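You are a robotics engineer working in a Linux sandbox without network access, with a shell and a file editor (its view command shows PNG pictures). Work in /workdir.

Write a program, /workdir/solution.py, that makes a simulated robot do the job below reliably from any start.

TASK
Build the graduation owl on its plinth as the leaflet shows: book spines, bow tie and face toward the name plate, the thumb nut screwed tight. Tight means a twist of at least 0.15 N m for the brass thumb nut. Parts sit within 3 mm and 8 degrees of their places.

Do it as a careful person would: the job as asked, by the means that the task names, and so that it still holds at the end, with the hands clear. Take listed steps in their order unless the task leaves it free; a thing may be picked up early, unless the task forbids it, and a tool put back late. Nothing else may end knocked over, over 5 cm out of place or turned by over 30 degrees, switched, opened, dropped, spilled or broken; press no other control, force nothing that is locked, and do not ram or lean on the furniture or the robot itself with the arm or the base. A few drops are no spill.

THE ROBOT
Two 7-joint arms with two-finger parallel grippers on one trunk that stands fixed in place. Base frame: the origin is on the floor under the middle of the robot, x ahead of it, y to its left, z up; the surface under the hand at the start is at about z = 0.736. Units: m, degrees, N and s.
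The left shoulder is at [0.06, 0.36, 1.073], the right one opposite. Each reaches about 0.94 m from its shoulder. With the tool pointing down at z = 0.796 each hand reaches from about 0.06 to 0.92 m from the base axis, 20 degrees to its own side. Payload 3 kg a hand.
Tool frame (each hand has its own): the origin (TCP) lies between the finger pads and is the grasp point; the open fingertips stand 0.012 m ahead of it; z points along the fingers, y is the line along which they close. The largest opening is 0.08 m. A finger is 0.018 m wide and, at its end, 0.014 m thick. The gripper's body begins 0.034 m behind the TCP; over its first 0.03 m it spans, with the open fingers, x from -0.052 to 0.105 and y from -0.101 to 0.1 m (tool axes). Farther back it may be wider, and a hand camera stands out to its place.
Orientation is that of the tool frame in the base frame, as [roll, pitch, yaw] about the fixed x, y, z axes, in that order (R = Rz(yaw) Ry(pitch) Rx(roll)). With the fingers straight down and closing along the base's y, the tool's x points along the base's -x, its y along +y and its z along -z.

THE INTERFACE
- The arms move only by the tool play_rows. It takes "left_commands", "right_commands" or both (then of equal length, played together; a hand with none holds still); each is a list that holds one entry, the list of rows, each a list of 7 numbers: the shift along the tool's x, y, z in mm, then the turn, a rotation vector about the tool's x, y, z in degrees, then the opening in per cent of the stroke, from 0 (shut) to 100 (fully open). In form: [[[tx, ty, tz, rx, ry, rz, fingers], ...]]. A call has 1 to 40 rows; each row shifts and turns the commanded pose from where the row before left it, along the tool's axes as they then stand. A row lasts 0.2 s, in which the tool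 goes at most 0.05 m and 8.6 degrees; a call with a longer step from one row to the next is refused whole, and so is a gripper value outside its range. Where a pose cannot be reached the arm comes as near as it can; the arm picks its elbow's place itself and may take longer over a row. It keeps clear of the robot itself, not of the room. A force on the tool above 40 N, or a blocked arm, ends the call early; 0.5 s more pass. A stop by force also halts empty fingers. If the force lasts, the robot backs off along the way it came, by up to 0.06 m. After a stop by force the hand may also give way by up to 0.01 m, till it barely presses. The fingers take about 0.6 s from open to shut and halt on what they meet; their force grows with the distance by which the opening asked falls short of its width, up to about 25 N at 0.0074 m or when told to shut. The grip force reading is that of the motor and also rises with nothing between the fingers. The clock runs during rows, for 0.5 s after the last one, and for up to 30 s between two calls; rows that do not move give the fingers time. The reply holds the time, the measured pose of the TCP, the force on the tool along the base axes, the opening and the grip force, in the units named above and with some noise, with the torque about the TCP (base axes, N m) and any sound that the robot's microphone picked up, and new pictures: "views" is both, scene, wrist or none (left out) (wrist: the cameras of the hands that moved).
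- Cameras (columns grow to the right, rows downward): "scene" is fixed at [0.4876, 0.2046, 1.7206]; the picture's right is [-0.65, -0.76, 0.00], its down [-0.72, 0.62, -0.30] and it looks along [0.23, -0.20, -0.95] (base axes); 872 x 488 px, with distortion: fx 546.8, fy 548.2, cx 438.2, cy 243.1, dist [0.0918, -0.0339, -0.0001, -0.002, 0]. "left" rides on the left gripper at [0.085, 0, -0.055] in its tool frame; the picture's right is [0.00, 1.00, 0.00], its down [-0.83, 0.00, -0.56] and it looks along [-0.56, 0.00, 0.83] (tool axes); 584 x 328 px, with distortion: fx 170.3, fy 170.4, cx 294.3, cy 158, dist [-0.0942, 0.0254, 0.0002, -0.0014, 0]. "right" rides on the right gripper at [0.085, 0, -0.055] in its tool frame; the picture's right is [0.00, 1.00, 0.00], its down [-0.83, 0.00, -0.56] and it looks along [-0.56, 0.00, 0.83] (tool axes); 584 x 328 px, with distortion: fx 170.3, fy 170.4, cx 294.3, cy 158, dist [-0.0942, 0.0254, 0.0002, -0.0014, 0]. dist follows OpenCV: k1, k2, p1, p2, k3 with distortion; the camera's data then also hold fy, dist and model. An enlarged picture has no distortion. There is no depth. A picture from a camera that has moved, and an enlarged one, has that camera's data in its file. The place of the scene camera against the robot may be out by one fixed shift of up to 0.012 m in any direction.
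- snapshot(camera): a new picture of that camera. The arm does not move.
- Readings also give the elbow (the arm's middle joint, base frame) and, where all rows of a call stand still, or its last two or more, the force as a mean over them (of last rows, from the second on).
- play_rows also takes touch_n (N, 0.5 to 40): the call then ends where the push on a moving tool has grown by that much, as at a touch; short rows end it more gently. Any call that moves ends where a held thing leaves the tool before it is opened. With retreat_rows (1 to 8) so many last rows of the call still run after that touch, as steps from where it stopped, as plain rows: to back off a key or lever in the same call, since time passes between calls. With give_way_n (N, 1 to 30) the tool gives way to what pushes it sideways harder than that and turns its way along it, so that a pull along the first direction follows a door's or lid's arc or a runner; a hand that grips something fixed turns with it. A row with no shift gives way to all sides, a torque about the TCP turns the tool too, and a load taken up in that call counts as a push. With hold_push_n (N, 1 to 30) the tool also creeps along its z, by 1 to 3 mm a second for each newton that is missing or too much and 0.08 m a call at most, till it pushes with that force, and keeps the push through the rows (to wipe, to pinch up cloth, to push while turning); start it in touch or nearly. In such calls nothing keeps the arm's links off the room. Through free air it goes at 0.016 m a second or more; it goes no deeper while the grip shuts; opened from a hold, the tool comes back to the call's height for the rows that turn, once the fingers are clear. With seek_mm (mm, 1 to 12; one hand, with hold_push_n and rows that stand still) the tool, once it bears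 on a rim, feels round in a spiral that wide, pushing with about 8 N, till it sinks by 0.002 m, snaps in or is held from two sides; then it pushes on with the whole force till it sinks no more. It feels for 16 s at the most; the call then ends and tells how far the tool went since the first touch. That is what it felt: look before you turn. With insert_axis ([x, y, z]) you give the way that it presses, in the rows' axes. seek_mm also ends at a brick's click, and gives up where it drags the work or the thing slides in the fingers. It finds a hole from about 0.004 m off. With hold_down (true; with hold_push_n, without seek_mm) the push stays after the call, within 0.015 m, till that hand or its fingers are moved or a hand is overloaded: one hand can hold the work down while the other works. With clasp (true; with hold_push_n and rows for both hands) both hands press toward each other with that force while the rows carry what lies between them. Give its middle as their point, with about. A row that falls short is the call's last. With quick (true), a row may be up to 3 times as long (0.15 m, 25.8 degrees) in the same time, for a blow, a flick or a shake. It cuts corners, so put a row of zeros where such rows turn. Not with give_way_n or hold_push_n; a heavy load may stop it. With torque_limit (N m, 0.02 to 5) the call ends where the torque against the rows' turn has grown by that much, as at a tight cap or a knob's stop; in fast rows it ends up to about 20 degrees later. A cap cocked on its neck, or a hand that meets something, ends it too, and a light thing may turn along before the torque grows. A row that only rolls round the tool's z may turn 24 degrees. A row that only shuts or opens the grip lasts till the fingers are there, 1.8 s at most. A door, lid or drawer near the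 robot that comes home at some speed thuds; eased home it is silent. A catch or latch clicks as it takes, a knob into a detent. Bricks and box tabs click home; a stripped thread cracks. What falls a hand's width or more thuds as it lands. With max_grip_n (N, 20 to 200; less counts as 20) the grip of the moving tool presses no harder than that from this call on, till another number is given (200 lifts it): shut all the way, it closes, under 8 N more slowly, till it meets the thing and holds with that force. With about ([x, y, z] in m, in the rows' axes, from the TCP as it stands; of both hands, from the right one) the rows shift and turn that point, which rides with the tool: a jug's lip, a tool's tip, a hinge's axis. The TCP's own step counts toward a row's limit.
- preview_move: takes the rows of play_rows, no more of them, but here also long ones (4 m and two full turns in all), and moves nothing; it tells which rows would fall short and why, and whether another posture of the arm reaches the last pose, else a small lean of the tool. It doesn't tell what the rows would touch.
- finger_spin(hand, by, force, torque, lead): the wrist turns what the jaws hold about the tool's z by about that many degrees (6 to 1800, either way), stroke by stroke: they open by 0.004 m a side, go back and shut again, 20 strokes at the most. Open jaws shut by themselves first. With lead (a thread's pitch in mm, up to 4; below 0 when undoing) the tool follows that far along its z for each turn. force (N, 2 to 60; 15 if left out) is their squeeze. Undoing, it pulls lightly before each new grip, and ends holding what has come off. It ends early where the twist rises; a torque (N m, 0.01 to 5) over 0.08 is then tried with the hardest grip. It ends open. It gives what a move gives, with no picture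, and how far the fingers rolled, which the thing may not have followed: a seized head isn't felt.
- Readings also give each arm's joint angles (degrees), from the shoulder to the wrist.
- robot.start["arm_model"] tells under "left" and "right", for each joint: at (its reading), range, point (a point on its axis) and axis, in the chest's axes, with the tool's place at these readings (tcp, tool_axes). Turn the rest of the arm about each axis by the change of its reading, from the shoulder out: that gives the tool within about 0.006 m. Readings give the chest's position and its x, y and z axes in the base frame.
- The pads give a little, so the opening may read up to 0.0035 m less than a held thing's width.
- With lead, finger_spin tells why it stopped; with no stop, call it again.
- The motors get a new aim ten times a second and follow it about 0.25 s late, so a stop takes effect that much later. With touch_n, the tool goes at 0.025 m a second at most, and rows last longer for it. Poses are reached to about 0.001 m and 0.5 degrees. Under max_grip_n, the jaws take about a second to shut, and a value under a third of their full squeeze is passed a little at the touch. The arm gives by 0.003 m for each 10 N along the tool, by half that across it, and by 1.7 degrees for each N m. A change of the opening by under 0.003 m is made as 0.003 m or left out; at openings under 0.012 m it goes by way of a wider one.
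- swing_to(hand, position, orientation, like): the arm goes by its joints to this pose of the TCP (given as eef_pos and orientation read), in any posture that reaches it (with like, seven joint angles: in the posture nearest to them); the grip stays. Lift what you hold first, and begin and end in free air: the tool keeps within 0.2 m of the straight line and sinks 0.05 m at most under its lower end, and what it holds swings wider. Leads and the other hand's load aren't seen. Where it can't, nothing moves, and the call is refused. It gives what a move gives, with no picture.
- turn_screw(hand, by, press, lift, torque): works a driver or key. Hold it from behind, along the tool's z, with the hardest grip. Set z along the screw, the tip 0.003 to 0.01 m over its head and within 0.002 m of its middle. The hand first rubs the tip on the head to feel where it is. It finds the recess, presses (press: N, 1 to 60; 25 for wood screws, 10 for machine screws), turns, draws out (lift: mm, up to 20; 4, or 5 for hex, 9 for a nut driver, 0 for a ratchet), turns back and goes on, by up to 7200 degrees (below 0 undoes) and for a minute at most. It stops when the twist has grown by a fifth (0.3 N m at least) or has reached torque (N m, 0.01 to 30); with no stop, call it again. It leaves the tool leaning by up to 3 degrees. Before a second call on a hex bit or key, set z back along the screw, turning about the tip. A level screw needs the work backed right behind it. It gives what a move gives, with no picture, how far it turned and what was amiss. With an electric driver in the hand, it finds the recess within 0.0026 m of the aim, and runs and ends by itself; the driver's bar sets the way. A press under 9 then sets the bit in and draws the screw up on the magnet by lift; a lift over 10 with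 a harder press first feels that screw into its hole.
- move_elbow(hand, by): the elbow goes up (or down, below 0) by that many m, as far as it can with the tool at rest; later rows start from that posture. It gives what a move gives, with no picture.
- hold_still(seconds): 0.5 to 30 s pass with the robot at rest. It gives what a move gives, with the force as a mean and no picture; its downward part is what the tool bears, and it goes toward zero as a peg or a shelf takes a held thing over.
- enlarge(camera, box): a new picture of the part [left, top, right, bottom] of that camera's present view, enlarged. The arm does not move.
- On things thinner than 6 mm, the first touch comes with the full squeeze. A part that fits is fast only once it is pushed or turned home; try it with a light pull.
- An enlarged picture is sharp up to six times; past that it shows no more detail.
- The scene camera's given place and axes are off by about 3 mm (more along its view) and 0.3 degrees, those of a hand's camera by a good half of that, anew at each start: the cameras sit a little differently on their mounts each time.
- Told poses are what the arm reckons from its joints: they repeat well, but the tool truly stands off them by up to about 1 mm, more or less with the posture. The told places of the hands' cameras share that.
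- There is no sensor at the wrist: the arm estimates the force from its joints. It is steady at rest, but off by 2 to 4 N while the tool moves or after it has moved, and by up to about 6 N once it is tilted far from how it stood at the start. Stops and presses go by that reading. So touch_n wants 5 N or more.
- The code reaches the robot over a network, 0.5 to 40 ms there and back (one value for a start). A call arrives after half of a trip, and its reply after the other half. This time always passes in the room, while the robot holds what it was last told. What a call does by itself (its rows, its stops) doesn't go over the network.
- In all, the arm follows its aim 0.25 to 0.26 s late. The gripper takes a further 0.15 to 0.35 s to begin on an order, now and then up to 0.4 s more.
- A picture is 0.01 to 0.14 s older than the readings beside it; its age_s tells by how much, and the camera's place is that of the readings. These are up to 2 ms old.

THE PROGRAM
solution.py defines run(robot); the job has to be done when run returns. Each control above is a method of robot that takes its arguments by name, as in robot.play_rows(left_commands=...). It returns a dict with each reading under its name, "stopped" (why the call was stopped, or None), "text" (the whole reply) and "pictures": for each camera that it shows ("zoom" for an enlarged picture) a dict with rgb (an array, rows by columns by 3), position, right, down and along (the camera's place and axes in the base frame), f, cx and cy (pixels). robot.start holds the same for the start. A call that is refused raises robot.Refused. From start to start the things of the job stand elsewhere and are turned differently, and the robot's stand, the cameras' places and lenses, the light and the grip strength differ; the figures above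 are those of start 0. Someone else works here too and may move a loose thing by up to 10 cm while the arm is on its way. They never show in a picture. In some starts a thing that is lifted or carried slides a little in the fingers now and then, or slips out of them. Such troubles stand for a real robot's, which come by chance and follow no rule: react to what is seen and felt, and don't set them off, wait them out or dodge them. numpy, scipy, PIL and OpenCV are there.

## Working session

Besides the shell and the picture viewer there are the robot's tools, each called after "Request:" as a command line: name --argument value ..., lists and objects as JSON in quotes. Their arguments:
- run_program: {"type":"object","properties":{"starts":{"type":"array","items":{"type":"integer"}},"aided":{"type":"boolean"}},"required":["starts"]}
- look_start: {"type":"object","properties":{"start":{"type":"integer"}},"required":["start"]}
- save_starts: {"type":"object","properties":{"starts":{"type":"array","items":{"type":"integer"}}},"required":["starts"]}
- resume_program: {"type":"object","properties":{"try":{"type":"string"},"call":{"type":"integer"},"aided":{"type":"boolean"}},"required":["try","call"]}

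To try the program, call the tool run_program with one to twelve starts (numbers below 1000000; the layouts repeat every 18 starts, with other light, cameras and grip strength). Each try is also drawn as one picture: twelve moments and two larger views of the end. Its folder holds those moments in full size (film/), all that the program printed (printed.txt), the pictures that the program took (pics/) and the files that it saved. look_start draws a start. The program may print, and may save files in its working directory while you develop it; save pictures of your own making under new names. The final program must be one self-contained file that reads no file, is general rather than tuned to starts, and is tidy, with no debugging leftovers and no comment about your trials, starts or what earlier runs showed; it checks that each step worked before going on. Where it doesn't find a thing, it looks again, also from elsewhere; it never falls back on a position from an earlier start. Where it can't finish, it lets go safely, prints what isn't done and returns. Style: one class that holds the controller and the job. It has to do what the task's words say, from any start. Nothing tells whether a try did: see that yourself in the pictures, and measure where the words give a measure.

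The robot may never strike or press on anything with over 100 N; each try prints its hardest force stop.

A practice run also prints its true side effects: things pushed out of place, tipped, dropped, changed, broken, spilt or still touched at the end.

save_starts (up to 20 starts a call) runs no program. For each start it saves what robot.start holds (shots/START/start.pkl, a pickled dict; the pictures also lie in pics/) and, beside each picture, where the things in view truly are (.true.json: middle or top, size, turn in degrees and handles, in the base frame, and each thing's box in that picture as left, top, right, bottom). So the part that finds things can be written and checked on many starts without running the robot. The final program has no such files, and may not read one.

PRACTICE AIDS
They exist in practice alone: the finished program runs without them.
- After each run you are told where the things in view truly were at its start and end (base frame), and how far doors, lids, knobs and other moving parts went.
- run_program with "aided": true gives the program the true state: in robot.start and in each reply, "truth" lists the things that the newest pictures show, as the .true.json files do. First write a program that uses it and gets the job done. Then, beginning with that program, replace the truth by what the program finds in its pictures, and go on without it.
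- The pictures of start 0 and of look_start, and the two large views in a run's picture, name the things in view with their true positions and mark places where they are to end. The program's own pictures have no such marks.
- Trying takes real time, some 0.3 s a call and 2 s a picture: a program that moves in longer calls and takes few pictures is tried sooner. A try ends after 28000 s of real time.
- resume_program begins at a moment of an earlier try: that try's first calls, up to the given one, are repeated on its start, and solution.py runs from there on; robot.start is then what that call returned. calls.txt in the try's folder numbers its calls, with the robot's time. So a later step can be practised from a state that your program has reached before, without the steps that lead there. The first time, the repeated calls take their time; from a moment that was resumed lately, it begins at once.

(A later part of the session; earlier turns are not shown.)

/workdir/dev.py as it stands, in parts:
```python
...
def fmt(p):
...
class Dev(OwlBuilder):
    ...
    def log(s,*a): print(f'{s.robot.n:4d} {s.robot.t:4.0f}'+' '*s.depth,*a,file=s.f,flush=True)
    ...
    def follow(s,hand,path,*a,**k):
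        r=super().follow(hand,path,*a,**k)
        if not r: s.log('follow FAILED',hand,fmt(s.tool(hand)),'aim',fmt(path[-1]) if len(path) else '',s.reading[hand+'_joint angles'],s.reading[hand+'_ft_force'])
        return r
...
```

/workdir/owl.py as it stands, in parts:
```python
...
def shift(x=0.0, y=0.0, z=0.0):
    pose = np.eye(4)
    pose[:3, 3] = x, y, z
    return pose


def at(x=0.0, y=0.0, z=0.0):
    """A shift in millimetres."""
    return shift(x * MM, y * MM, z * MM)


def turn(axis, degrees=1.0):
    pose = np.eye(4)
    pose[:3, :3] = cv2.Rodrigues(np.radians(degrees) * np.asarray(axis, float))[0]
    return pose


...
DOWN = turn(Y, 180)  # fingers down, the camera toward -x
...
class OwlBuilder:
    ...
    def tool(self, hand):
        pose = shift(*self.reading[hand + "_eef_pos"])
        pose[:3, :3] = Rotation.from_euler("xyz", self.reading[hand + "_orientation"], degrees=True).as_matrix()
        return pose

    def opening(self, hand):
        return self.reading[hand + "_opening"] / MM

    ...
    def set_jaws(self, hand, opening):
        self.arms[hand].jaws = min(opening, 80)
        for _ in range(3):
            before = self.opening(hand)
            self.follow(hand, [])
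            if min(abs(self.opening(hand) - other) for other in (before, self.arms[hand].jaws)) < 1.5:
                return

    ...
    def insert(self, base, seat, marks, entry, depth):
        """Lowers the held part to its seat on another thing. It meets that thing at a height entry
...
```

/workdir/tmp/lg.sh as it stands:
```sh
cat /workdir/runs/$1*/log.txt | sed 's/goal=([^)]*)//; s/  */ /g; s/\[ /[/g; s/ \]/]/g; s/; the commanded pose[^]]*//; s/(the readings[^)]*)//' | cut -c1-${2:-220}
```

```bash
cd /workdir && sed -n 4,30p runs/016_start9/solution.py; cut -c1-260 runs/016_start9/log.txt; sed -n 4,30p runs/017_start9/solution.py; cut -c1-260 runs/017_start9/log.txt; grep -h -A1 finger_spin runs/01[0-5]*/log.txt | cut -c1-170
```

```text
def job(d):
    h='left'
    def rep(w):
        r=d.reading;d.robot.snapshot(camera='scene');T=d.robot.truth
        d.log(w,fmt(d.tool(h)),'F',r[h+'_ft_force'],'M',r[h+'_wrist_torque'],'op',r[h+'_opening'],[(n,T[n][0]['centre'],T[n][0]['yaw']) for n in('plinth','tassel','nut') if n in T],round(time.time()-d.t0))
    rep('start')
    d.reading=d.robot.finger_spin(hand=h,by=1080,force=15,torque=0.06,lead=1);rep('spin')
    d.arms[h].aim=d.tool(h);d.arms[h].jaws=d.opening(h)
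    q7=d.reading[h+'_joint angles'][6]
    d.follow(h,[d.tool(h)@turn(Z,-20)]);rep('back');d.log(q7,d.reading[h+'_joint angles'][6])
    d.follow(h,[d.tool(h)@turn(Z,5)]);rep('forth')
    d.set_jaws(h,0);rep('shut')
    d.follow(h,[],hold_push_n=10);d.follow(h,[],hold_push_n=10);rep('push')
    for i in range(8):
        d.reading=d.robot.play_rows(left_commands=[[[0,0,0,0,0,2,0]]*5+[[0,0,0,0,0,0,0]]*2],hold_push_n=10,torque_limit=0.3);rep('turn')
        if d.reading['stopped'] or abs(d.reading[h+'_wrist_torque'][2])>.33: break
    d.reading=d.robot.play_rows(left_commands=[[[0,0,0,0,0,0,45]]*2]);rep('open')
def run(robot): dev.run(robot,job,'/workdir/runs/015_start9/state391.pkl')
   1  660 start (784.8,178.2,937.2 y-35.0 t179.2) F [0.3, 0.1, 0.4] M [0.02, 0.0, -0.22] op 0.0359 [('plinth', [0.784, 0.178, 0.829], -110.0), ('tassel', [0.771, 0.161, 0.903], -130.0), ('nut', [0.784, 0.178, 0.927], 167.0)] 1
   2  719 !! finger_spin ['fingers rolled: 293.0', 'strokes: 7', 'stopped: the twist at the wrist rose to the torque asked for'] [24.9, 44.6, -15.4, 73.6, 11.8, 62.5, 95.8]
   3  719 spin (784.8,177.2,936.0 y-92.7 t179.2) F [0.9, 1.6, 0.3] M [-0.15, 0.08, -0.08] op 0.0361 [('plinth', [0.784, 0.177, 0.829], -110.0), ('tassel', [0.77, 0.161, 0.903], -131.0), ('nut', [0.784, 0.177, 0.926], -129.0)] 107
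   5  720 back (784.8,177.3,935.8 y-73.0 t179.2) F [1.9, 1.6, 0.6] M [-0.14, 0.14, -0.15] op 0.0361 [('plinth', [0.784, 0.177, 0.829], -110.0), ('tassel', [0.77, 0.161, 0.903], -131.0), ('nut', [0.784, 0.177, 0.926], -129.0)] 109
   5  720 95.8 114.3
   7  722 forth (784.8,177.2,935.8 y-77.9 t179.2) F [0.8, 1.0, 0.2] M [-0.06, -0.03, -0.03] op 0.0361 [('plinth', [0.784, 0.177, 0.829], -110.0), ('tassel', [0.77, 0.161, 0.903], -131.0), ('nut', [0.784, 0.177, 0.926], -129.0)] 110
  10  724 shut (784.8,177.1,935.8 y-77.9 t179.2) F [1.2, 0.9, 0.4] M [-0.05, -0.01, -0.04] op 0.0242 [('plinth', [0.784, 0.177, 0.829], -110.0), ('tassel', [0.77, 0.161, 0.903], -131.0), ('nut', [0.784, 0.177, 0.926], -129.0)] 114
  13  726 push (785.0,177.1,935.7 y-77.9 t179.1) F [-2.6, 2.1, 11.2] M [-0.05, 0.11, -0.01] op 0.0242 [('plinth', [0.784, 0.177, 0.829], -110.0), ('tassel', [0.771, 0.161, 0.903], -131.0), ('nut', [0.785, 0.177, 0.926], -129.0)] 121
  15  728 turn (785.1,177.0,935.6 y-87.9 t179.0) F [-1.4, 2.4, 9.8] M [-0.17, 0.14, 0.0] op 0.0242 [('plinth', [0.785, 0.177, 0.829], -110.0), ('tassel', [0.771, 0.161, 0.903], -131.0), ('nut', [0.785, 0.177, 0.926], -139.0)] 129
  17  730 turn (785.2,177.0,935.6 y-97.9 t179.0) F [-1.9, 1.7, 10.1] M [-0.01, 0.21, -0.03] op 0.0242 [('plinth', [0.785, 0.177, 0.829], -110.0), ('tassel', [0.771, 0.161, 0.903], -131.0), ('nut', [0.785, 0.177, 0.926], -149.0)] 136
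  19  731 turn (785.3,176.9,934.6 y-107.8 t178.8) F [-0.5, 1.6, 9.8] M [-0.06, 0.19, -0.06] op 0.0244 [('plinth', [0.785, 0.177, 0.829], -111.0), ('tassel', [0.771, 0.161, 0.903], -131.0), ('nut', [0.785, 0.177, 0.926], -153.0)] 143
  21  733 turn (785.2,177.0,933.2 y-118.0 t179.1) F [-1.5, 1.5, 10.7] M [0.04, 0.09, -0.12] op 0.0241 [('plinth', [0.785, 0.177, 0.829], -111.0), ('tassel', [0.771, 0.161, 0.903], -131.0), ('nut', [0.785, 0.177, 0.926], -153.0)] 149
  23  735 turn (785.4,177.1,931.8 y-128.3 t179.0) F [1.4, 0.1, 8.9] M [0.08, 0.12, -0.17] op 0.0229 [('plinth', [0.785, 0.177, 0.829], -111.0), ('tassel', [0.771, 0.161, 0.903], -131.0), ('nut', [0.785, 0.177, 0.926], -153.0)] 156
  24  738 !! play_rows ['stopped in row 6 (left hand): the torque grew by the amount asked; the commanded pose is now the measured one'] 
  25  738 turn (785.6,177.2,931.5 y-137.1 t179.1) F [1.0, 0.4, 0.7] M [0.01, 0.06, -0.22] op 0.0227 [('plinth', [0.785, 0.177, 0.829], -110.0), ('tassel', [0.771, 0.161, 0.903], -131.0), ('nut', [0.785, 0.177, 0.926], -160.0)] 166
  27  739 open (785.6,177.2,931.5 y-136.6 t179.1) F [0.8, 0.0, 1.1] M [0.06, 0.0, -0.07] op 0.0357 [('plinth', [0.785, 0.177, 0.829], -110.0), ('tassel', [0.771, 0.161, 0.903], -131.0), ('nut', [0.785, 0.177, 0.926], -160.0)] 168
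  27  739 END real 168 built 10
def job(d):
    h='left'
    def rep(w,n=10):
        M=np.array([d.robot.r.hold_still(seconds=.5)[h+'_wrist_torque'] for _ in range(n)])
        r=d.reading;d.robot.snapshot(camera='scene');T=d.robot.truth
        d.log(w,fmt(d.tool(h)),'F',r[h+'_ft_force'],'M',r[h+'_wrist_torque'][2],'mean %.3f sd %.3f'%(M[:,2].mean(),M[:,2].std()),'op',r[h+'_opening'],r[h+'_gripper_force'],[(n,T[n][0]['yaw']) for n in('plinth','tassel','nut') if n in T],round(time.time()-d.t0))
    rep('start')
    print(d.robot.r.hold_still(seconds=3)['text'])
    d.log([d.robot.r.hold_still(seconds=3)[h+'_wrist_torque'] for _ in range(4)])
    for a in [6,6,4,3,3,3,3,3,3,3]:
        d.reading=d.robot.play_rows(left_commands=[[[0,0,0,0,0,a/2,0]]*2+[[0,0,0,0,0,0,0]]*2]);rep('turn')
    d.reading=d.robot.play_rows(left_commands=[[[0,0,0,0,0,0,45]]*2]);rep('open')
def run(robot): dev.run(robot,job,'/workdir/runs/015_start9/state391.pkl')
   1  724 start (784.7,177.2,935.9 y-77.9 t179.2) F [1.2, 0.9, 0.4] M -0.04 mean -0.021 sd 0.007 op 0.0242 23.2 [('plinth', -110.0), ('tassel', -131.0), ('nut', -129.0)] 23
   1  724 [[-0.05, 0.0, -0.01], [-0.06, 0.01, -0.02], [-0.04, 0.01, -0.02], [-0.05, 0.02, -0.02]]
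   3  753 turn (784.7,177.2,935.8 y-84.1 t179.2) F [0.2, 1.2, 0.7] M 0.06 mean 0.049 sd 0.007 op 0.0242 22.9 [('plinth', -110.0), ('tassel', -131.0), ('nut', -136.0)] 85
   5  764 turn (784.7,177.3,935.8 y-89.9 t179.2) F [1.0, -0.7, -0.9] M -0.07 mean -0.122 sd 0.010 op 0.0242 22.9 [('plinth', -110.0), ('tassel', -131.0), ('nut', -142.0)] 113
   7  775 turn (784.7,177.3,935.8 y-93.7 t179.3) F [1.1, -0.1, 0.1] M -0.11 mean -0.143 sd 0.009 op 0.0242 22.6 [('plinth', -111.0), ('tassel', -131.0), ('nut', -145.0)] 138
   9  787 turn (784.6,177.3,935.8 y-96.9 t179.3) F [0.8, -0.3, 0.1] M -0.09 mean -0.140 sd 0.010 op 0.0242 23.3 [('plinth', -111.0), ('tassel', -131.0), ('nut', -149.0)] 163
  11  798 turn (784.6,177.3,935.8 y-99.8 t179.3) F [1.1, -1.0, -0.2] M -0.07 mean -0.146 sd 0.021 op 0.0242 23.4 [('plinth', -111.0), ('tassel', -132.0), ('nut', -152.0)] 188
  13  809 turn (784.2,177.1,935.8 y-102.9 t179.2) F [0.7, -0.5, -0.3] M 0.0 mean -0.056 sd 0.011 op 0.0242 22.8 [('plinth', -112.0), ('tassel', -133.0), ('nut', -155.0)] 213
  15  821 turn (784.4,177.6,935.8 y-105.8 t179.2) F [-0.2, 0.8, -0.4] M -0.1 mean -0.156 sd 0.014 op 0.0242 22.4 [('plinth', -113.0), ('tassel', -134.0), ('nut', -157.0)] 240
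  17  832 turn (784.5,177.5,935.8 y-108.6 t179.3) F [1.1, 0.3, -0.4] M 0.01 mean -0.134 sd 0.026 op 0.0242 23.1 [('plinth', -113.0), ('tassel', -134.0), ('nut', -160.0)] 265
  19  843 turn (784.5,177.6,935.8 y-111.5 t179.4) F [1.7, 0.4, -0.8] M 0.1 mean 0.010 sd 0.026 op 0.0243 23.1 [('plinth', -113.0), ('tassel', -134.0), ('nut', -160.0)] 289
  21  855 turn (784.4,177.2,935.8 y-114.7 t179.1) F [1.4, 0.1, 0.0] M -0.08 mean -0.166 sd 0.019 op 0.0243 22.8 [('plinth', -114.0), ('tassel', -135.0), ('nut', -161.0)] 314
  23  866 open (784.4,177.4,935.8 y-114.9 t179.1) F [0.9, 0.5, -0.3] M -0.2 mean -0.203 sd 0.005 op 0.0363 0.1 [('plinth', -114.0), ('tassel', -135.0), ('nut', -161.0)] 320
  23  866 END real 320 built 10
 413  600   !! finger_spin ['fingers rolled: 960.0', 'strokes: 6'] [-9.5, 48.9, 35.3, 73.0, -28.7, 66.4, -197.2]
 415  660   !! finger_spin ['fingers rolled: 890.0', 'strokes: 6'] [-8.9, 48.9, 34.1, 72.7, -27.5, 65.7, -188.1]
 417  705   !! finger_spin ['fingers rolled: 364.0', 'strokes: 5', 'stopped: the twist at the wrist rose to the torque asked for'] [9.3, 43.9, 6.9, 73.5, -5.5, 62.5, -31.
 420  706   measure nut #108 q1.56 (783.2,179.4,920.6 y-104.2 t0.5) moved [ 1.1  2.   1.4 -0.4 -0.2  0.7] err[0.2 1.4 2.1 y-3 T0]
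```

```bash
cd /workdir && grep -n "finger_spin" runs/021_start0/calls.txt; tail -1 runs/021_start0/calls.txt; cat > solution.py <<'E'
import sys; sys.path.insert(0,'/workdir')
import dev
from dev import *
def job(d):
    h='left';R=d.robot;arm=d.arms[h];arm.aim=d.tool(h);arm.jaws=36
    def rep(tag):
        R.snapshot(camera=h);T=R.truth;c=T['nut'][0]['centre']
        d.log(tag,fmt(d.tool(h)),[(T[n][0]['centre'],T[n][0]['yaw']) for n in('plinth','nut') if n in T],'rel',(T['nut'][0]['yaw']-T['plinth'][0]['yaw'])%360)
        d.follow(h,[shift(*(np.r_[c[:2],.9380]-d.tool(h)[:3,3]))@d.tool(h)])
    def spin(**k):
        d.reading=R.finger_spin(hand=h,**k);arm.aim,arm.jaws=d.tool(h),d.opening(h)
    def press(mm,back=30):
        d.set_jaws(h,36);d.follow(h,[d.tool(h)@turn(Z,-back)]);d.set_jaws(h,0);d.follow(h,[at(z=-mm)@d.tool(h)])
    rep('start')
    for t in(.03,.05,.07,.09,.11,.13,.15,.17):
        spin(by=40,force=15,torque=t,lead=1);rep(f'free {t}')
    print(d.reading['text'])
    for t in(.11,.13,.15,.17,.2,.25):
        press(2.5,40);spin(by=40,force=30,torque=t,lead=1);rep(f'pressed {t}')
def run(robot): dev.run(robot,job,'/workdir/runs/019_start0/state759.pkl')
E
```

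```text
798:798 1056.0 s finger_spin
801:801 1093.3 s finger_spin
804:804 1130.3 s finger_spin
807:807 1195.7 s finger_spin
810:810 1248.6 s finger_spin
818:818 1264.0 s finger_spin
828:828 1283.0 s finger_spin
912 1390.6 s play_rows
```

Request:
resume_program --try "021_start0" --call 811 --aided true

```text
start 0: the program ran to its end; ended at 1456 s after 74 calls; force stops 0; side effects: none; picture: runs/022_start0/film.png
truly, at the start (base frame, m): owl plinth middle [0.615, 0.029, 0.834], turned -21.0 degrees; red wooden book middle [0.643, 0.234, 0.744], turned -7.0 degrees; green wooden book middle [0.613, 0.331, 0.744], turned 68.0 degrees; blue wooden book middle [0.787, 0.116, 0.744], turned 156.0 degrees; owl body middle [0.742, 0.219, 0.762], turned 13.0 degrees; owl wing middle [0.828, -0.253, 0.759], turned 24.0 degrees; owl wing middle [0.802, -0.186, 0.759], turned -113.0 degrees; bow tie collar middle [0.608, -0.247, 0.742], turned -14.0 degrees; owl head middle [0.806, -0.014, 0.756], turned -18.0 degrees; mortarboard middle [0.838, -0.152, 0.744], turned -77.0 degrees; gold tassel middle [0.654, -0.133, 0.772], turned -113.0 degrees; brass thumb nut middle [0.727, 0.01, 0.743], turned -4.0 degrees; crayon box middle [0.571, -0.331, 0.749], turned -97.0 degrees; wing stand middle [0.622, -0.118, 0.765], turned -113.0 degrees; raisin box middle [0.564, -0.426, 0.749], turned -94.0 degrees; sticker box middle [0.557, -0.521, 0.749], turned -91.0 degrees
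truly, at the end (base frame, m): owl plinth middle [0.594, 0.03, 0.834], turned -160.0 degrees; red wooden book middle [0.593, 0.031, 0.758], turned -160.0 degrees; green wooden book middle [0.593, 0.03, 0.774], turned -159.0 degrees; blue wooden book middle [0.594, 0.03, 0.79], turned -161.0 degrees; owl body middle [0.593, 0.03, 0.823], turned -159.0 degrees; owl wing middle [0.57, 0.022, 0.829], turned -159.0 degrees; owl wing middle [0.617, 0.039, 0.829], turned 21.0 degrees; bow tie collar middle [0.591, 0.037, 0.855], turned -160.0 degrees; owl head middle [0.592, 0.033, 0.881], turned -160.0 degrees; mortarboard middle [0.593, 0.03, 0.909], turned 19.0 degrees; gold tassel middle [0.572, 0.029, 0.907], turned -176.0 degrees; brass thumb nut middle [0.594, 0.03, 0.931], turned 1.0 degrees; wing stand middle [0.62, -0.118, 0.765], turned -113.0 degrees; raisin box middle [0.564, -0.426, 0.749], turned -94.0 degrees; crayon box middle [0.571, -0.331, 0.749], turned -97.0 degrees; sticker box middle [0.557, -0.521, 0.749], turned -91.0 degrees
t: 1351.5
left_eef_pos: [0.5944, 0.0344, 0.938]
left_orientation: [-180.0, 0.4, 6.4]
left_ft_force: [-1.4, 0.2, 0.9]
left_mean force: [-1.42, -0.02, 0.99]
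left_wrist_torque: [0.02, -0.2, -0.02]
left_opening: 0.0358
left_gripper_force: 0.0
left_joint angles: [-1.0, 26.4, 35.3, 108.4, -19.0, 51.4, -130.1]
left_elbow: [0.2619, 0.3162, 1.3261]
right_eef_pos: [0.4093, -0.3802, 1.0392]
right_orientation: [179.8, 0.0, 179.8]
right_ft_force: [0.4, 0.6, -3.0]
right_mean force: [0.34, 0.52, -2.93]
right_wrist_torque: [-0.18, -0.12, 0.04]
right_opening: 0.032
right_gripper_force: 0.1
right_joint angles: [-22.8, -35.5, 19.0, 155.7, 13.0, 59.0, -13.8]
right_elbow: [-0.0401, -0.2888, 1.3762]
left joints allow a turn about the tool's z of: [100.0, -270.0]
chest position: [-0.0001, -0.0001, 1.0731]
chest axes: [[1.0, 0.0, 0.0], [0.0, 1.0, 0.0], [0.0, 0.0, 1.0]]
```

```bash
cd /workdir; sh tmp/lg.sh 022_start0 300 | sed "s/'strokes: /s/; s/stopped: the twist at the wrist//; s/\] \[[^[]*$//"; cat runs/022_start0/printed.txt
```

```text
 1 1249 start (594.1,35.2,934.9 y104.4 t179.1) [([0.593, 0.036, 0.834], -14.0), ([0.593, 0.036, 0.931], -158.0)] rel 216.0
 3 1262 !! finger_spin ['fingers rolled: 2.0', s2', ' rose to the torque asked for'
 4 1262 free 0.03 (593.5,35.6,937.4 y99.6 t179.1) [([0.593, 0.036, 0.834], -14.0), ([0.593, 0.036, 0.931], -164.0)] rel 210.0
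 6 1275 !! finger_spin ['fingers rolled: 2.0', s2', ' rose to the torque asked for'
 7 1275 free 0.05 (593.1,36.2,937.5 y87.7 t179.2) [([0.593, 0.036, 0.834], -14.0), ([0.593, 0.036, 0.931], -177.0)] rel 197.0
 9 1289 !! finger_spin ['fingers rolled: 2.0', s2', ' rose to the torque asked for'
 10 1289 free 0.07 (593.0,36.3,937.8 y80.9 t179.2) [([0.593, 0.036, 0.834], -14.0), ([0.593, 0.036, 0.931], 175.0)] rel 189.0
 12 1302 !! finger_spin ['fingers rolled: 2.0', s2', ' rose to the torque asked for'
 13 1302 free 0.09 (593.0,36.2,937.6 y75.8 t179.2) [([0.593, 0.036, 0.834], -14.0), ([0.593, 0.036, 0.931], 169.0)] rel 183.0
 15 1317 !! finger_spin ['fingers rolled: 15.0', s2', ' rose to the torque asked for'
 16 1317 free 0.11 (592.8,36.7,937.6 y53.2 t179.4) [([0.593, 0.036, 0.834], -14.0), ([0.593, 0.036, 0.931], 165.0)] rel 179.0
 18 1325 !! finger_spin ['fingers rolled: 40.0', s1'
 19 1325 free 0.13 (593.2,35.7,937.7 y13.6 t179.6) [([0.593, 0.035, 0.834], -46.0), ([0.593, 0.035, 0.931], 126.0)] rel 172.0
 21 1338 !! finger_spin ['fingers rolled: 2.0', s2', ' rose to the torque asked for'
 22 1338 free 0.15 (592.7,35.6,938.4 y12.6 t179.5) [([0.594, 0.035, 0.834], -47.0), ([0.594, 0.035, 0.931], 125.0)] rel 172.0
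 24 1350 !! finger_spin ['fingers rolled: 2.0', s2', ' rose to the torque asked for'
 25 1350 free 0.17 (593.6,34.9,938.0 y6.4 t179.6) [([0.594, 0.034, 0.834], -50.0), ([0.594, 0.034, 0.931], 119.0)] rel 169.0
 32 1369 !! finger_spin ['fingers rolled: 1.0', s2', ' rose to the torque asked for'
 33 1369 pressed 0.11 (594.1,34.6,937.9 y45.0 t179.6) [([0.594, 0.034, 0.834], -54.0), ([0.594, 0.034, 0.931], 112.0)] rel 166.0
 40 1388 !! finger_spin ['fingers rolled: 0.0', s2', ' rose to the torque asked for'
 41 1388 pressed 0.13 (594.3,34.2,937.7 y84.7 t179.5) [([0.594, 0.033, 0.834], -61.0), ([0.594, 0.033, 0.931], 107.0)] rel 168.0
 48 1406 !! finger_spin ['fingers rolled: 2.0', s2', ' rose to the torque asked for'
 49 1406 pressed 0.15 (594.2,33.8,937.9 y122.9 t179.5) [([0.594, 0.033, 0.834], -66.0), ([0.594, 0.033, 0.931], 100.0)] rel 166.0
 56 1427 !! finger_spin ['fingers rolled: 27.0', s2', ' rose to the torque asked for'
 57 1427 pressed 0.17 (594.4,34.0,937.6 y156.8 t179.7) [([0.594, 0.033, 0.834], -99.0), ([0.594, 0.033, 0.931], 64.0)] rel 163.0
 64 1441 !! finger_spin ['fingers rolled: 40.0', s1'
 65 1441 pressed 0.2 (593.6,34.1,938.2 y156.8 t179.3) [([0.593, 0.031, 0.834], -117.0), ([0.593, 0.031, 0.931], 45.0)] rel 162.0
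 72 1455 !! finger_spin ['fingers rolled: 40.0', s1'
 73 1455 pressed 0.25 (591.2,31.6,937.5 y156.8 t179.7) [([0.594, 0.03, 0.834], -160.0), ([0.594, 0.03, 0.931], 1.0)] rel 161.0
 74 1456 END real 379 built 10
t: 1351.5
left_eef_pos: [0.5944, 0.0344, 0.938]
left_orientation: [-180.0, 0.4, 6.4]
left_ft_force: [-1.4, 0.2, 0.9]
left_mean force: [-1.42, -0.02, 0.99]
left_wrist_torque: [0.02, -0.2, -0.02]
left_opening: 0.0358
left_gripper_force: 0.0
left_joint angles: [-1.0, 26.4, 35.3, 108.4, -19.0, 51.4, -130.1]
left_elbow: [0.2619, 0.3162, 1.3261]
right_eef_pos: [0.4093, -0.3802, 1.0392]
right_orientation: [179.8, 0.0, 179.8]
right_ft_force: [0.4, 0.6, -3.0]
right_mean force: [0.34, 0.52, -2.93]
right_wrist_torque: [-0.18, -0.12, 0.04]
right_opening: 0.032
right_gripper_force: 0.1
right_joint angles: [-22.8, -35.5, 19.0, 155.7, 13.0, 59.0, -13.8]
right_elbow: [-0.0401, -0.2888, 1.3762]
left joints allow a turn about the tool's z of: [100.0, -270.0]
chest position: [-0.0001, -0.0001, 1.0731]
chest axes: [[1.0, 0.0, 0.0], [0.0, 1.0, 0.0], [0.0, 0.0, 1.0]]
```

```bash
cd /workdir && tail -1 runs/022_start0/calls.txt; cat > solution.py <<'E'
import sys; sys.path.insert(0,'/workdir')
import dev
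from dev import *
def job(d):
    h='left';R=d.robot;arm=d.arms[h];arm.aim=d.tool(h);arm.jaws=36
    def P(rows,**k):
        d.reading=R.r.play_rows(left_commands=[rows],**k);return d.reading
    S=lambda g,n=2:[[0,0,0,0,0,0,g]]*n
    def rep(tag):
        F=d.reading.get(h+'_mean force');g=d.reading[h+'_gripper_force'];R.snapshot(camera=h);T=R.truth
        d.log(tag,fmt(d.tool(h)),F,g,round(d.opening(h),1),[T[n][0]['yaw'] for n in('plinth','tassel')],'rel',(T['nut'][0]['yaw']-T['plinth'][0]['yaw'])%360)
    def goto(z,yaw=None):
        T=R.truth;c=T['nut'][0]['centre'];t=d.tool(h);y=np.degrees(np.arctan2(t[1,0],t[0,0]));w=T['tassel'][0]['yaw']+20
        w=y+(w-y+90)%180-90
        for _ in range(2):
            arm.aim=d.tool(h);d.follow(h,[shift(c[0],c[1],.9375)@turn(Z,w+180)@DOWN]*(_==0)+[shift(c[0],c[1],z)@turn(Z,w+180)@DOWN])
    rep('start');goto(.943);P(S(0,5));rep('grip')
    for k in range(14):
        r=P([[0,0,1,0,0,0,0]]+S(0,3));d.log(k+1,r[h+'_eef_pos'][2],r[h+'_mean force'][2],r['stopped'])
        if r[h+'_eef_pos'][2]<.9385 or r['stopped']: break
    P([[0,0,-(k+1),0,0,0,0]]+S(45,4))
    for mm in(2,2,3.5,3.5,3.5,5,5,5,7,7):
        goto(.9302);P([[0,0,mm+.7,0,0,0,36]]+S(36)+S(0,5));F=d.reading[h+'_mean force'][2]
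        P([[0,0,0,0,0,5,0]]*6+S(0));rep(f'{mm} F{F}');P([[0,0,-mm-.7,0,0,0,0]]+S(45,4))
def run(robot): dev.run(robot,job,'/workdir/runs/019_start0/state759.pkl')
E
```

```text
885 1456.0 s play_rows
```

Request:
resume_program --try "021_start0" --call 811 --aided true

```text
start 0: the program ran to its end; ended at 1368 s after 80 calls; force stops 0; side effects: ow cap is still touched; picture: runs/023_start0/film.png
truly, at the start (base frame, m): owl plinth middle [0.615, 0.029, 0.834], turned -21.0 degrees; red wooden book middle [0.643, 0.234, 0.744], turned -7.0 degrees; green wooden book middle [0.613, 0.331, 0.744], turned 68.0 degrees; blue wooden book middle [0.787, 0.116, 0.744], turned 156.0 degrees; owl body middle [0.742, 0.219, 0.762], turned 13.0 degrees; owl wing middle [0.828, -0.253, 0.759], turned 24.0 degrees; owl wing middle [0.802, -0.186, 0.759], turned -113.0 degrees; bow tie collar middle [0.608, -0.247, 0.742], turned -14.0 degrees; owl head middle [0.806, -0.014, 0.756], turned -18.0 degrees; mortarboard middle [0.838, -0.152, 0.744], turned -77.0 degrees; gold tassel middle [0.654, -0.133, 0.772], turned -113.0 degrees; brass thumb nut middle [0.727, 0.01, 0.743], turned -4.0 degrees; crayon box middle [0.571, -0.331, 0.749], turned -97.0 degrees; wing stand middle [0.622, -0.118, 0.765], turned -113.0 degrees; raisin box middle [0.564, -0.426, 0.749], turned -94.0 degrees; sticker box middle [0.557, -0.521, 0.749], turned -91.0 degrees
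truly, at the end (base frame, m): owl plinth middle [0.594, 0.032, 0.834], turned -28.0 degrees; red wooden book middle [0.594, 0.031, 0.757], turned -29.0 degrees; green wooden book middle [0.595, 0.031, 0.773], turned -28.0 degrees; blue wooden book middle [0.594, 0.032, 0.789], turned -30.0 degrees; owl body middle [0.594, 0.031, 0.823], turned -29.0 degrees; owl wing middle [0.616, 0.02, 0.829], turned -29.0 degrees; owl wing middle [0.573, 0.043, 0.829], turned 151.0 degrees; bow tie collar middle [0.591, 0.025, 0.855], turned -31.0 degrees; owl head middle [0.593, 0.029, 0.881], turned -32.0 degrees; mortarboard middle [0.594, 0.032, 0.909], turned 147.0 degrees; gold tassel middle [0.609, 0.016, 0.907], turned -48.0 degrees; brass thumb nut middle [0.594, 0.032, 0.93], turned -33.0 degrees; wing stand middle [0.62, -0.118, 0.765], turned -113.0 degrees; raisin box middle [0.564, -0.426, 0.749], turned -94.0 degrees; crayon box middle [0.571, -0.331, 0.749], turned -97.0 degrees; sticker box middle [0.557, -0.521, 0.749], turned -91.0 degrees
```

```bash
cd /workdir; sh tmp/lg.sh 023_start0 300; tail -5 runs/023_start0/printed.txt
```

```text
 1 1249 start (594.2,35.1,935.1 y104.4 t179.1) None 0.1 36.4 [-14.0, -29.0] rel 216.0
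 4 1252 grip (593.0,36.5,942.8 y171.0 t179.7) [-1.82, 0.17, 3.23] 25.1 23.2 [-14.0, -29.0] rel 216.0
 4 1252 1 0.9428 5.54 None
 4 1252 2 0.9428 7.97 None
 4 1252 3 0.9427 9.71 None
 4 1252 4 0.9427 11.51 None
 4 1252 5 0.9427 13.39 None
 4 1252 6 0.9419 13.54 None
 4 1252 7 0.9419 14.95 None
 4 1252 8 0.9419 16.21 None
 4 1252 9 0.9419 18.06 None
 4 1252 10 0.9419 19.96 None
 4 1252 11 0.9419 21.79 None
 4 1252 12 0.9418 23.66 None
 4 1252 13 0.9419 25.56 None
 4 1252 14 0.9419 27.43 None
 7 1277 2 F9.22 (593.4,36.8,929.9 y141.1 t179.6) [0.24, 1.11, 6.96] 25.4 23.8 [-12.0, -30.0] rel 181.0
 10 1286 2 F7.76 (596.2,35.5,930.1 y140.0 t179.9) [-1.34, 1.36, 7.79] 25.1 25.0 [-12.0, -31.0] rel 151.0
 13 1296 3.5 F7.74 (595.6,34.6,929.8 y139.2 t180.0) [-3.43, -1.45, 8.4] 25.1 23.0 [-15.0, -34.0] rel 132.0
 16 1305 3.5 F10.44 (596.2,33.8,929.7 y136.3 t179.9) [-0.73, -2.58, 10.31] 24.5 25.0 [-17.0, -36.0] rel 105.0
 19 1315 3.5 F10.58 (596.0,32.9,929.6 y134.6 t179.9) [-2.77, 0.81, 9.57] 24.9 23.0 [-18.0, -37.0] rel 85.0
 22 1324 5 F10.35 (595.3,32.3,929.5 y133.4 t179.7) [0.12, 0.22, 9.92] 25.0 25.0 [-19.0, -38.0] rel 59.0
 25 1333 5 F10.02 (595.8,32.2,929.4 y132.2 t179.9) [-3.07, 2.86, 11.14] 25.0 23.0 [-23.0, -42.0] rel 43.0
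 28 1342 5 F12.93 (595.5,32.4,929.5 y128.5 t179.8) [-2.49, -1.77, 10.41] 25.3 23.4 [-26.0, -46.0] rel 40.0
 31 1352 7 F13.9 (595.2,31.1,929.5 y124.4 t179.7) [-0.93, -1.65, 12.9] 25.3 24.8 [-27.0, -46.0] rel 11.0
 34 1361 7 F15.71 (595.8,31.0,929.4 y124.1 t179.8) [-0.82, 0.01, 13.29] 25.7 23.0 [-28.0, -48.0] rel 355.0
 34 1361 END real 409 built 10
```

```bash
cd /workdir && python - <<'E'
s=open('solution.py').read()
i=s.index("    rep('start')");j=s.index("def run")
s=s[:i]+'''    rep('start');goto(.9302);P([[0,0,0,0,0,-2.5,34]]+S(34))
    mz=lambda r:r[h+'_wrist_torque'][2]
    for g in(36,36,0,0,0,0,0,0,0,0):
        r0=P([[0,0,5,0,0,0,36]]+S(36)+S(g,3));r=P([[0,0,0,0,0,7.5,g]]*6+S(g));op=r[h+'_opening']
        o=P(S(42,4));rep(f"{g} F{r[h+'_mean force'][2]} op{op} M {mz(r0)} {mz(r)} {mz(o)} dM {mz(r)-mz(o):.2f} {[l for l in r['text'].split(chr(10)) if 'sound' in l or 'crack' in l]}")
        P([[0,0,-7,0,0,0,42]]+S(42)+[[0,0,0,0,0,-22.5,42]]*2+[[0,0,2,0,0,0,42]]+S(42))
    P([[0,0,-40,0,0,0,42]]+S(42))
'''+s[j:]
open('solution.py','w').write(s)
E
```

```text
(no output)
```

Request:
resume_program --try "021_start0" --call 811 --aided true

```text
start 0: the program crashed; ended at 1337 s after 52 calls; force stops 1, the hardest at 49 N; side effects: none; picture: runs/024_start0/film.png
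truly, at the start (base frame, m): owl plinth middle [0.615, 0.029, 0.834], turned -21.0 degrees; red wooden book middle [0.643, 0.234, 0.744], turned -7.0 degrees; green wooden book middle [0.613, 0.331, 0.744], turned 68.0 degrees; blue wooden book middle [0.787, 0.116, 0.744], turned 156.0 degrees; owl body middle [0.742, 0.219, 0.762], turned 13.0 degrees; owl wing middle [0.828, -0.253, 0.759], turned 24.0 degrees; owl wing middle [0.802, -0.186, 0.759], turned -113.0 degrees; bow tie collar middle [0.608, -0.247, 0.742], turned -14.0 degrees; owl head middle [0.806, -0.014, 0.756], turned -18.0 degrees; mortarboard middle [0.838, -0.152, 0.744], turned -77.0 degrees; gold tassel middle [0.654, -0.133, 0.772], turned -113.0 degrees; brass thumb nut middle [0.727, 0.01, 0.743], turned -4.0 degrees; crayon box middle [0.571, -0.331, 0.749], turned -97.0 degrees; wing stand middle [0.622, -0.118, 0.765], turned -113.0 degrees; raisin box middle [0.564, -0.426, 0.749], turned -94.0 degrees; sticker box middle [0.557, -0.521, 0.749], turned -91.0 degrees
truly, at the end (base frame, m): owl plinth middle [0.61, 0.027, 0.834], turned -90.0 degrees; red wooden book middle [0.609, 0.027, 0.758], turned -91.0 degrees; green wooden book middle [0.61, 0.027, 0.774], turned -90.0 degrees; blue wooden book middle [0.61, 0.027, 0.789], turned -91.0 degrees; owl body middle [0.61, 0.027, 0.823], turned -90.0 degrees; owl wing middle [0.61, 0.002, 0.829], turned -90.0 degrees; owl wing middle [0.61, 0.052, 0.829], turned 90.0 degrees; bow tie collar middle [0.602, 0.028, 0.855], turned -95.0 degrees; owl head middle [0.607, 0.028, 0.881], turned -95.0 degrees; mortarboard middle [0.61, 0.027, 0.909], turned 84.0 degrees; gold tassel middle [0.603, 0.008, 0.907], turned -109.0 degrees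; brass thumb nut middle [0.61, 0.027, 0.931], turned -86.0 degrees; wing stand middle [0.62, -0.118, 0.765], turned -113.0 degrees; raisin box middle [0.564, -0.426, 0.749], turned -94.0 degrees; crayon box middle [0.571, -0.331, 0.749], turned -97.0 degrees; sticker box middle [0.557, -0.521, 0.749], turned -91.0 degrees
Traceback (most recent call last):
  File "solution.py", line 24, in run
    def run(robot): dev.run(robot,job,'/workdir/runs/019_start0/state759.pkl')
                    ~~~~~~~^^^^^^^^^^^^^^^^^^^^^^^^^^^^^^^^^^^^^^^^^^^^^^^^^^^
  File "/workdir/dev.py", line 103, in run
    try: getattr(d,job)() if isinstance(job,str) else job(d)
                                                      ~~~^^^
  File "solution.py", line 21, in job
    o=P(S(42,4));rep(f"{g} F{r[h+'_mean force'][2]} op{op} M {mz(r0)} {mz(r)} {mz(o)} dM {mz(r)-mz(o):.2f} {[l for l in r['text'].split(chr(10)) if 'sound' in l or 'crack' in l]}")
                             ~^^^^^^^^^^^^^^^^^
KeyError: 'left_mean force'
```

```bash
cd /workdir; sh tmp/lg.sh 024_start0 300; tail -5 runs/024_start0/printed.txt
```

```text
 1 1249 start (594.2,35.1,935.1 y104.4 t179.1) None 0.1 36.4 [-14.0, -29.0] rel 216.0
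 4 1252 36 F11.49 op0.0274 M -0.03 0.05 0.03 dM 0.02 [] (593.1,34.5,930.0 y128.7 t180.0) [-0.8, -0.28, 2.76] 0.0 33.5 [-14.0, -34.0] rel 215.0
 5 1252 36 F11.91 op0.0284 M 0.02 0.08 0.09 dM -0.01 [] (593.6,34.4,929.8 y128.5 t180.0) [-0.11, 1.17, 2.95] 0.0 33.5 [-14.0, -34.0] rel 215.0
 6 1252 0 F12.39 op0.023 M 0.07 0.06 0.0 dM 0.06 [] (593.6,35.7,930.0 y128.8 t179.9) [-0.78, -1.34, 3.34] 0.1 34.0 [-14.0, -34.0] rel 165.0
 7 1252 0 F10.9 op0.023 M 0.03 0.06 -0.05 dM 0.11 [] (593.4,35.1,929.7 y128.8 t179.9) [-0.96, -1.49, 1.08] 0.1 34.0 [-17.0, -38.0] rel 123.0
 8 1252 0 F9.56 op0.0232 M 0.05 0.15 0.0 dM 0.15 [] (593.4,35.6,929.6 y129.1 t179.9) [0.16, -2.82, 1.9] 0.0 33.3 [-20.0, -42.0] rel 83.0
 9 1252 0 F9.35 op0.0232 M -0.03 0.08 -0.1 dM 0.18 [] (593.2,35.3,929.6 y128.8 t179.9) [-0.05, -0.42, 1.74] 0.1 33.1 [-37.0, -59.0] rel 54.0
 10 1252 0 F10.74 op0.0236 M 0.09 0.14 -0.01 dM 0.15 [] (593.3,35.5,929.3 y129.0 t180.0) [0.41, 0.32, 2.7] 0.1 33.7 [-47.0, -68.0] rel 22.0
 11 1252 0 F10.6 op0.0234 M -0.06 0.07 -0.06 dM 0.13 [] (593.6,35.0,930.2 y128.9 t179.7) [-1.14, -1.1, 3.74] 0.0 31.0 [-73.0, -92.0] rel 4.0
 12 1252 0 F10.21 op0.0234 M 0.09 0.5 0.0 dM 0.50 [] (594.2,35.8,930.2 y129.5 t179.5) [-1.56, -0.12, 0.66] 0.1 33.5 [-73.0, -92.0] rel 4.0
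 12 1252 END real 366 built 10
                                                      ~~~^^^
  File "solution.py", line 21, in job
    o=P(S(42,4));rep(f"{g} F{r[h+'_mean force'][2]} op{op} M {mz(r0)} {mz(r)} {mz(o)} dM {mz(r)-mz(o):.2f} {[l for l in r['text'].split(chr(10)) if 'sound' in l or 'crack' in l]}")
                             ~^^^^^^^^^^^^^^^^^
KeyError: 'left_mean force'
```

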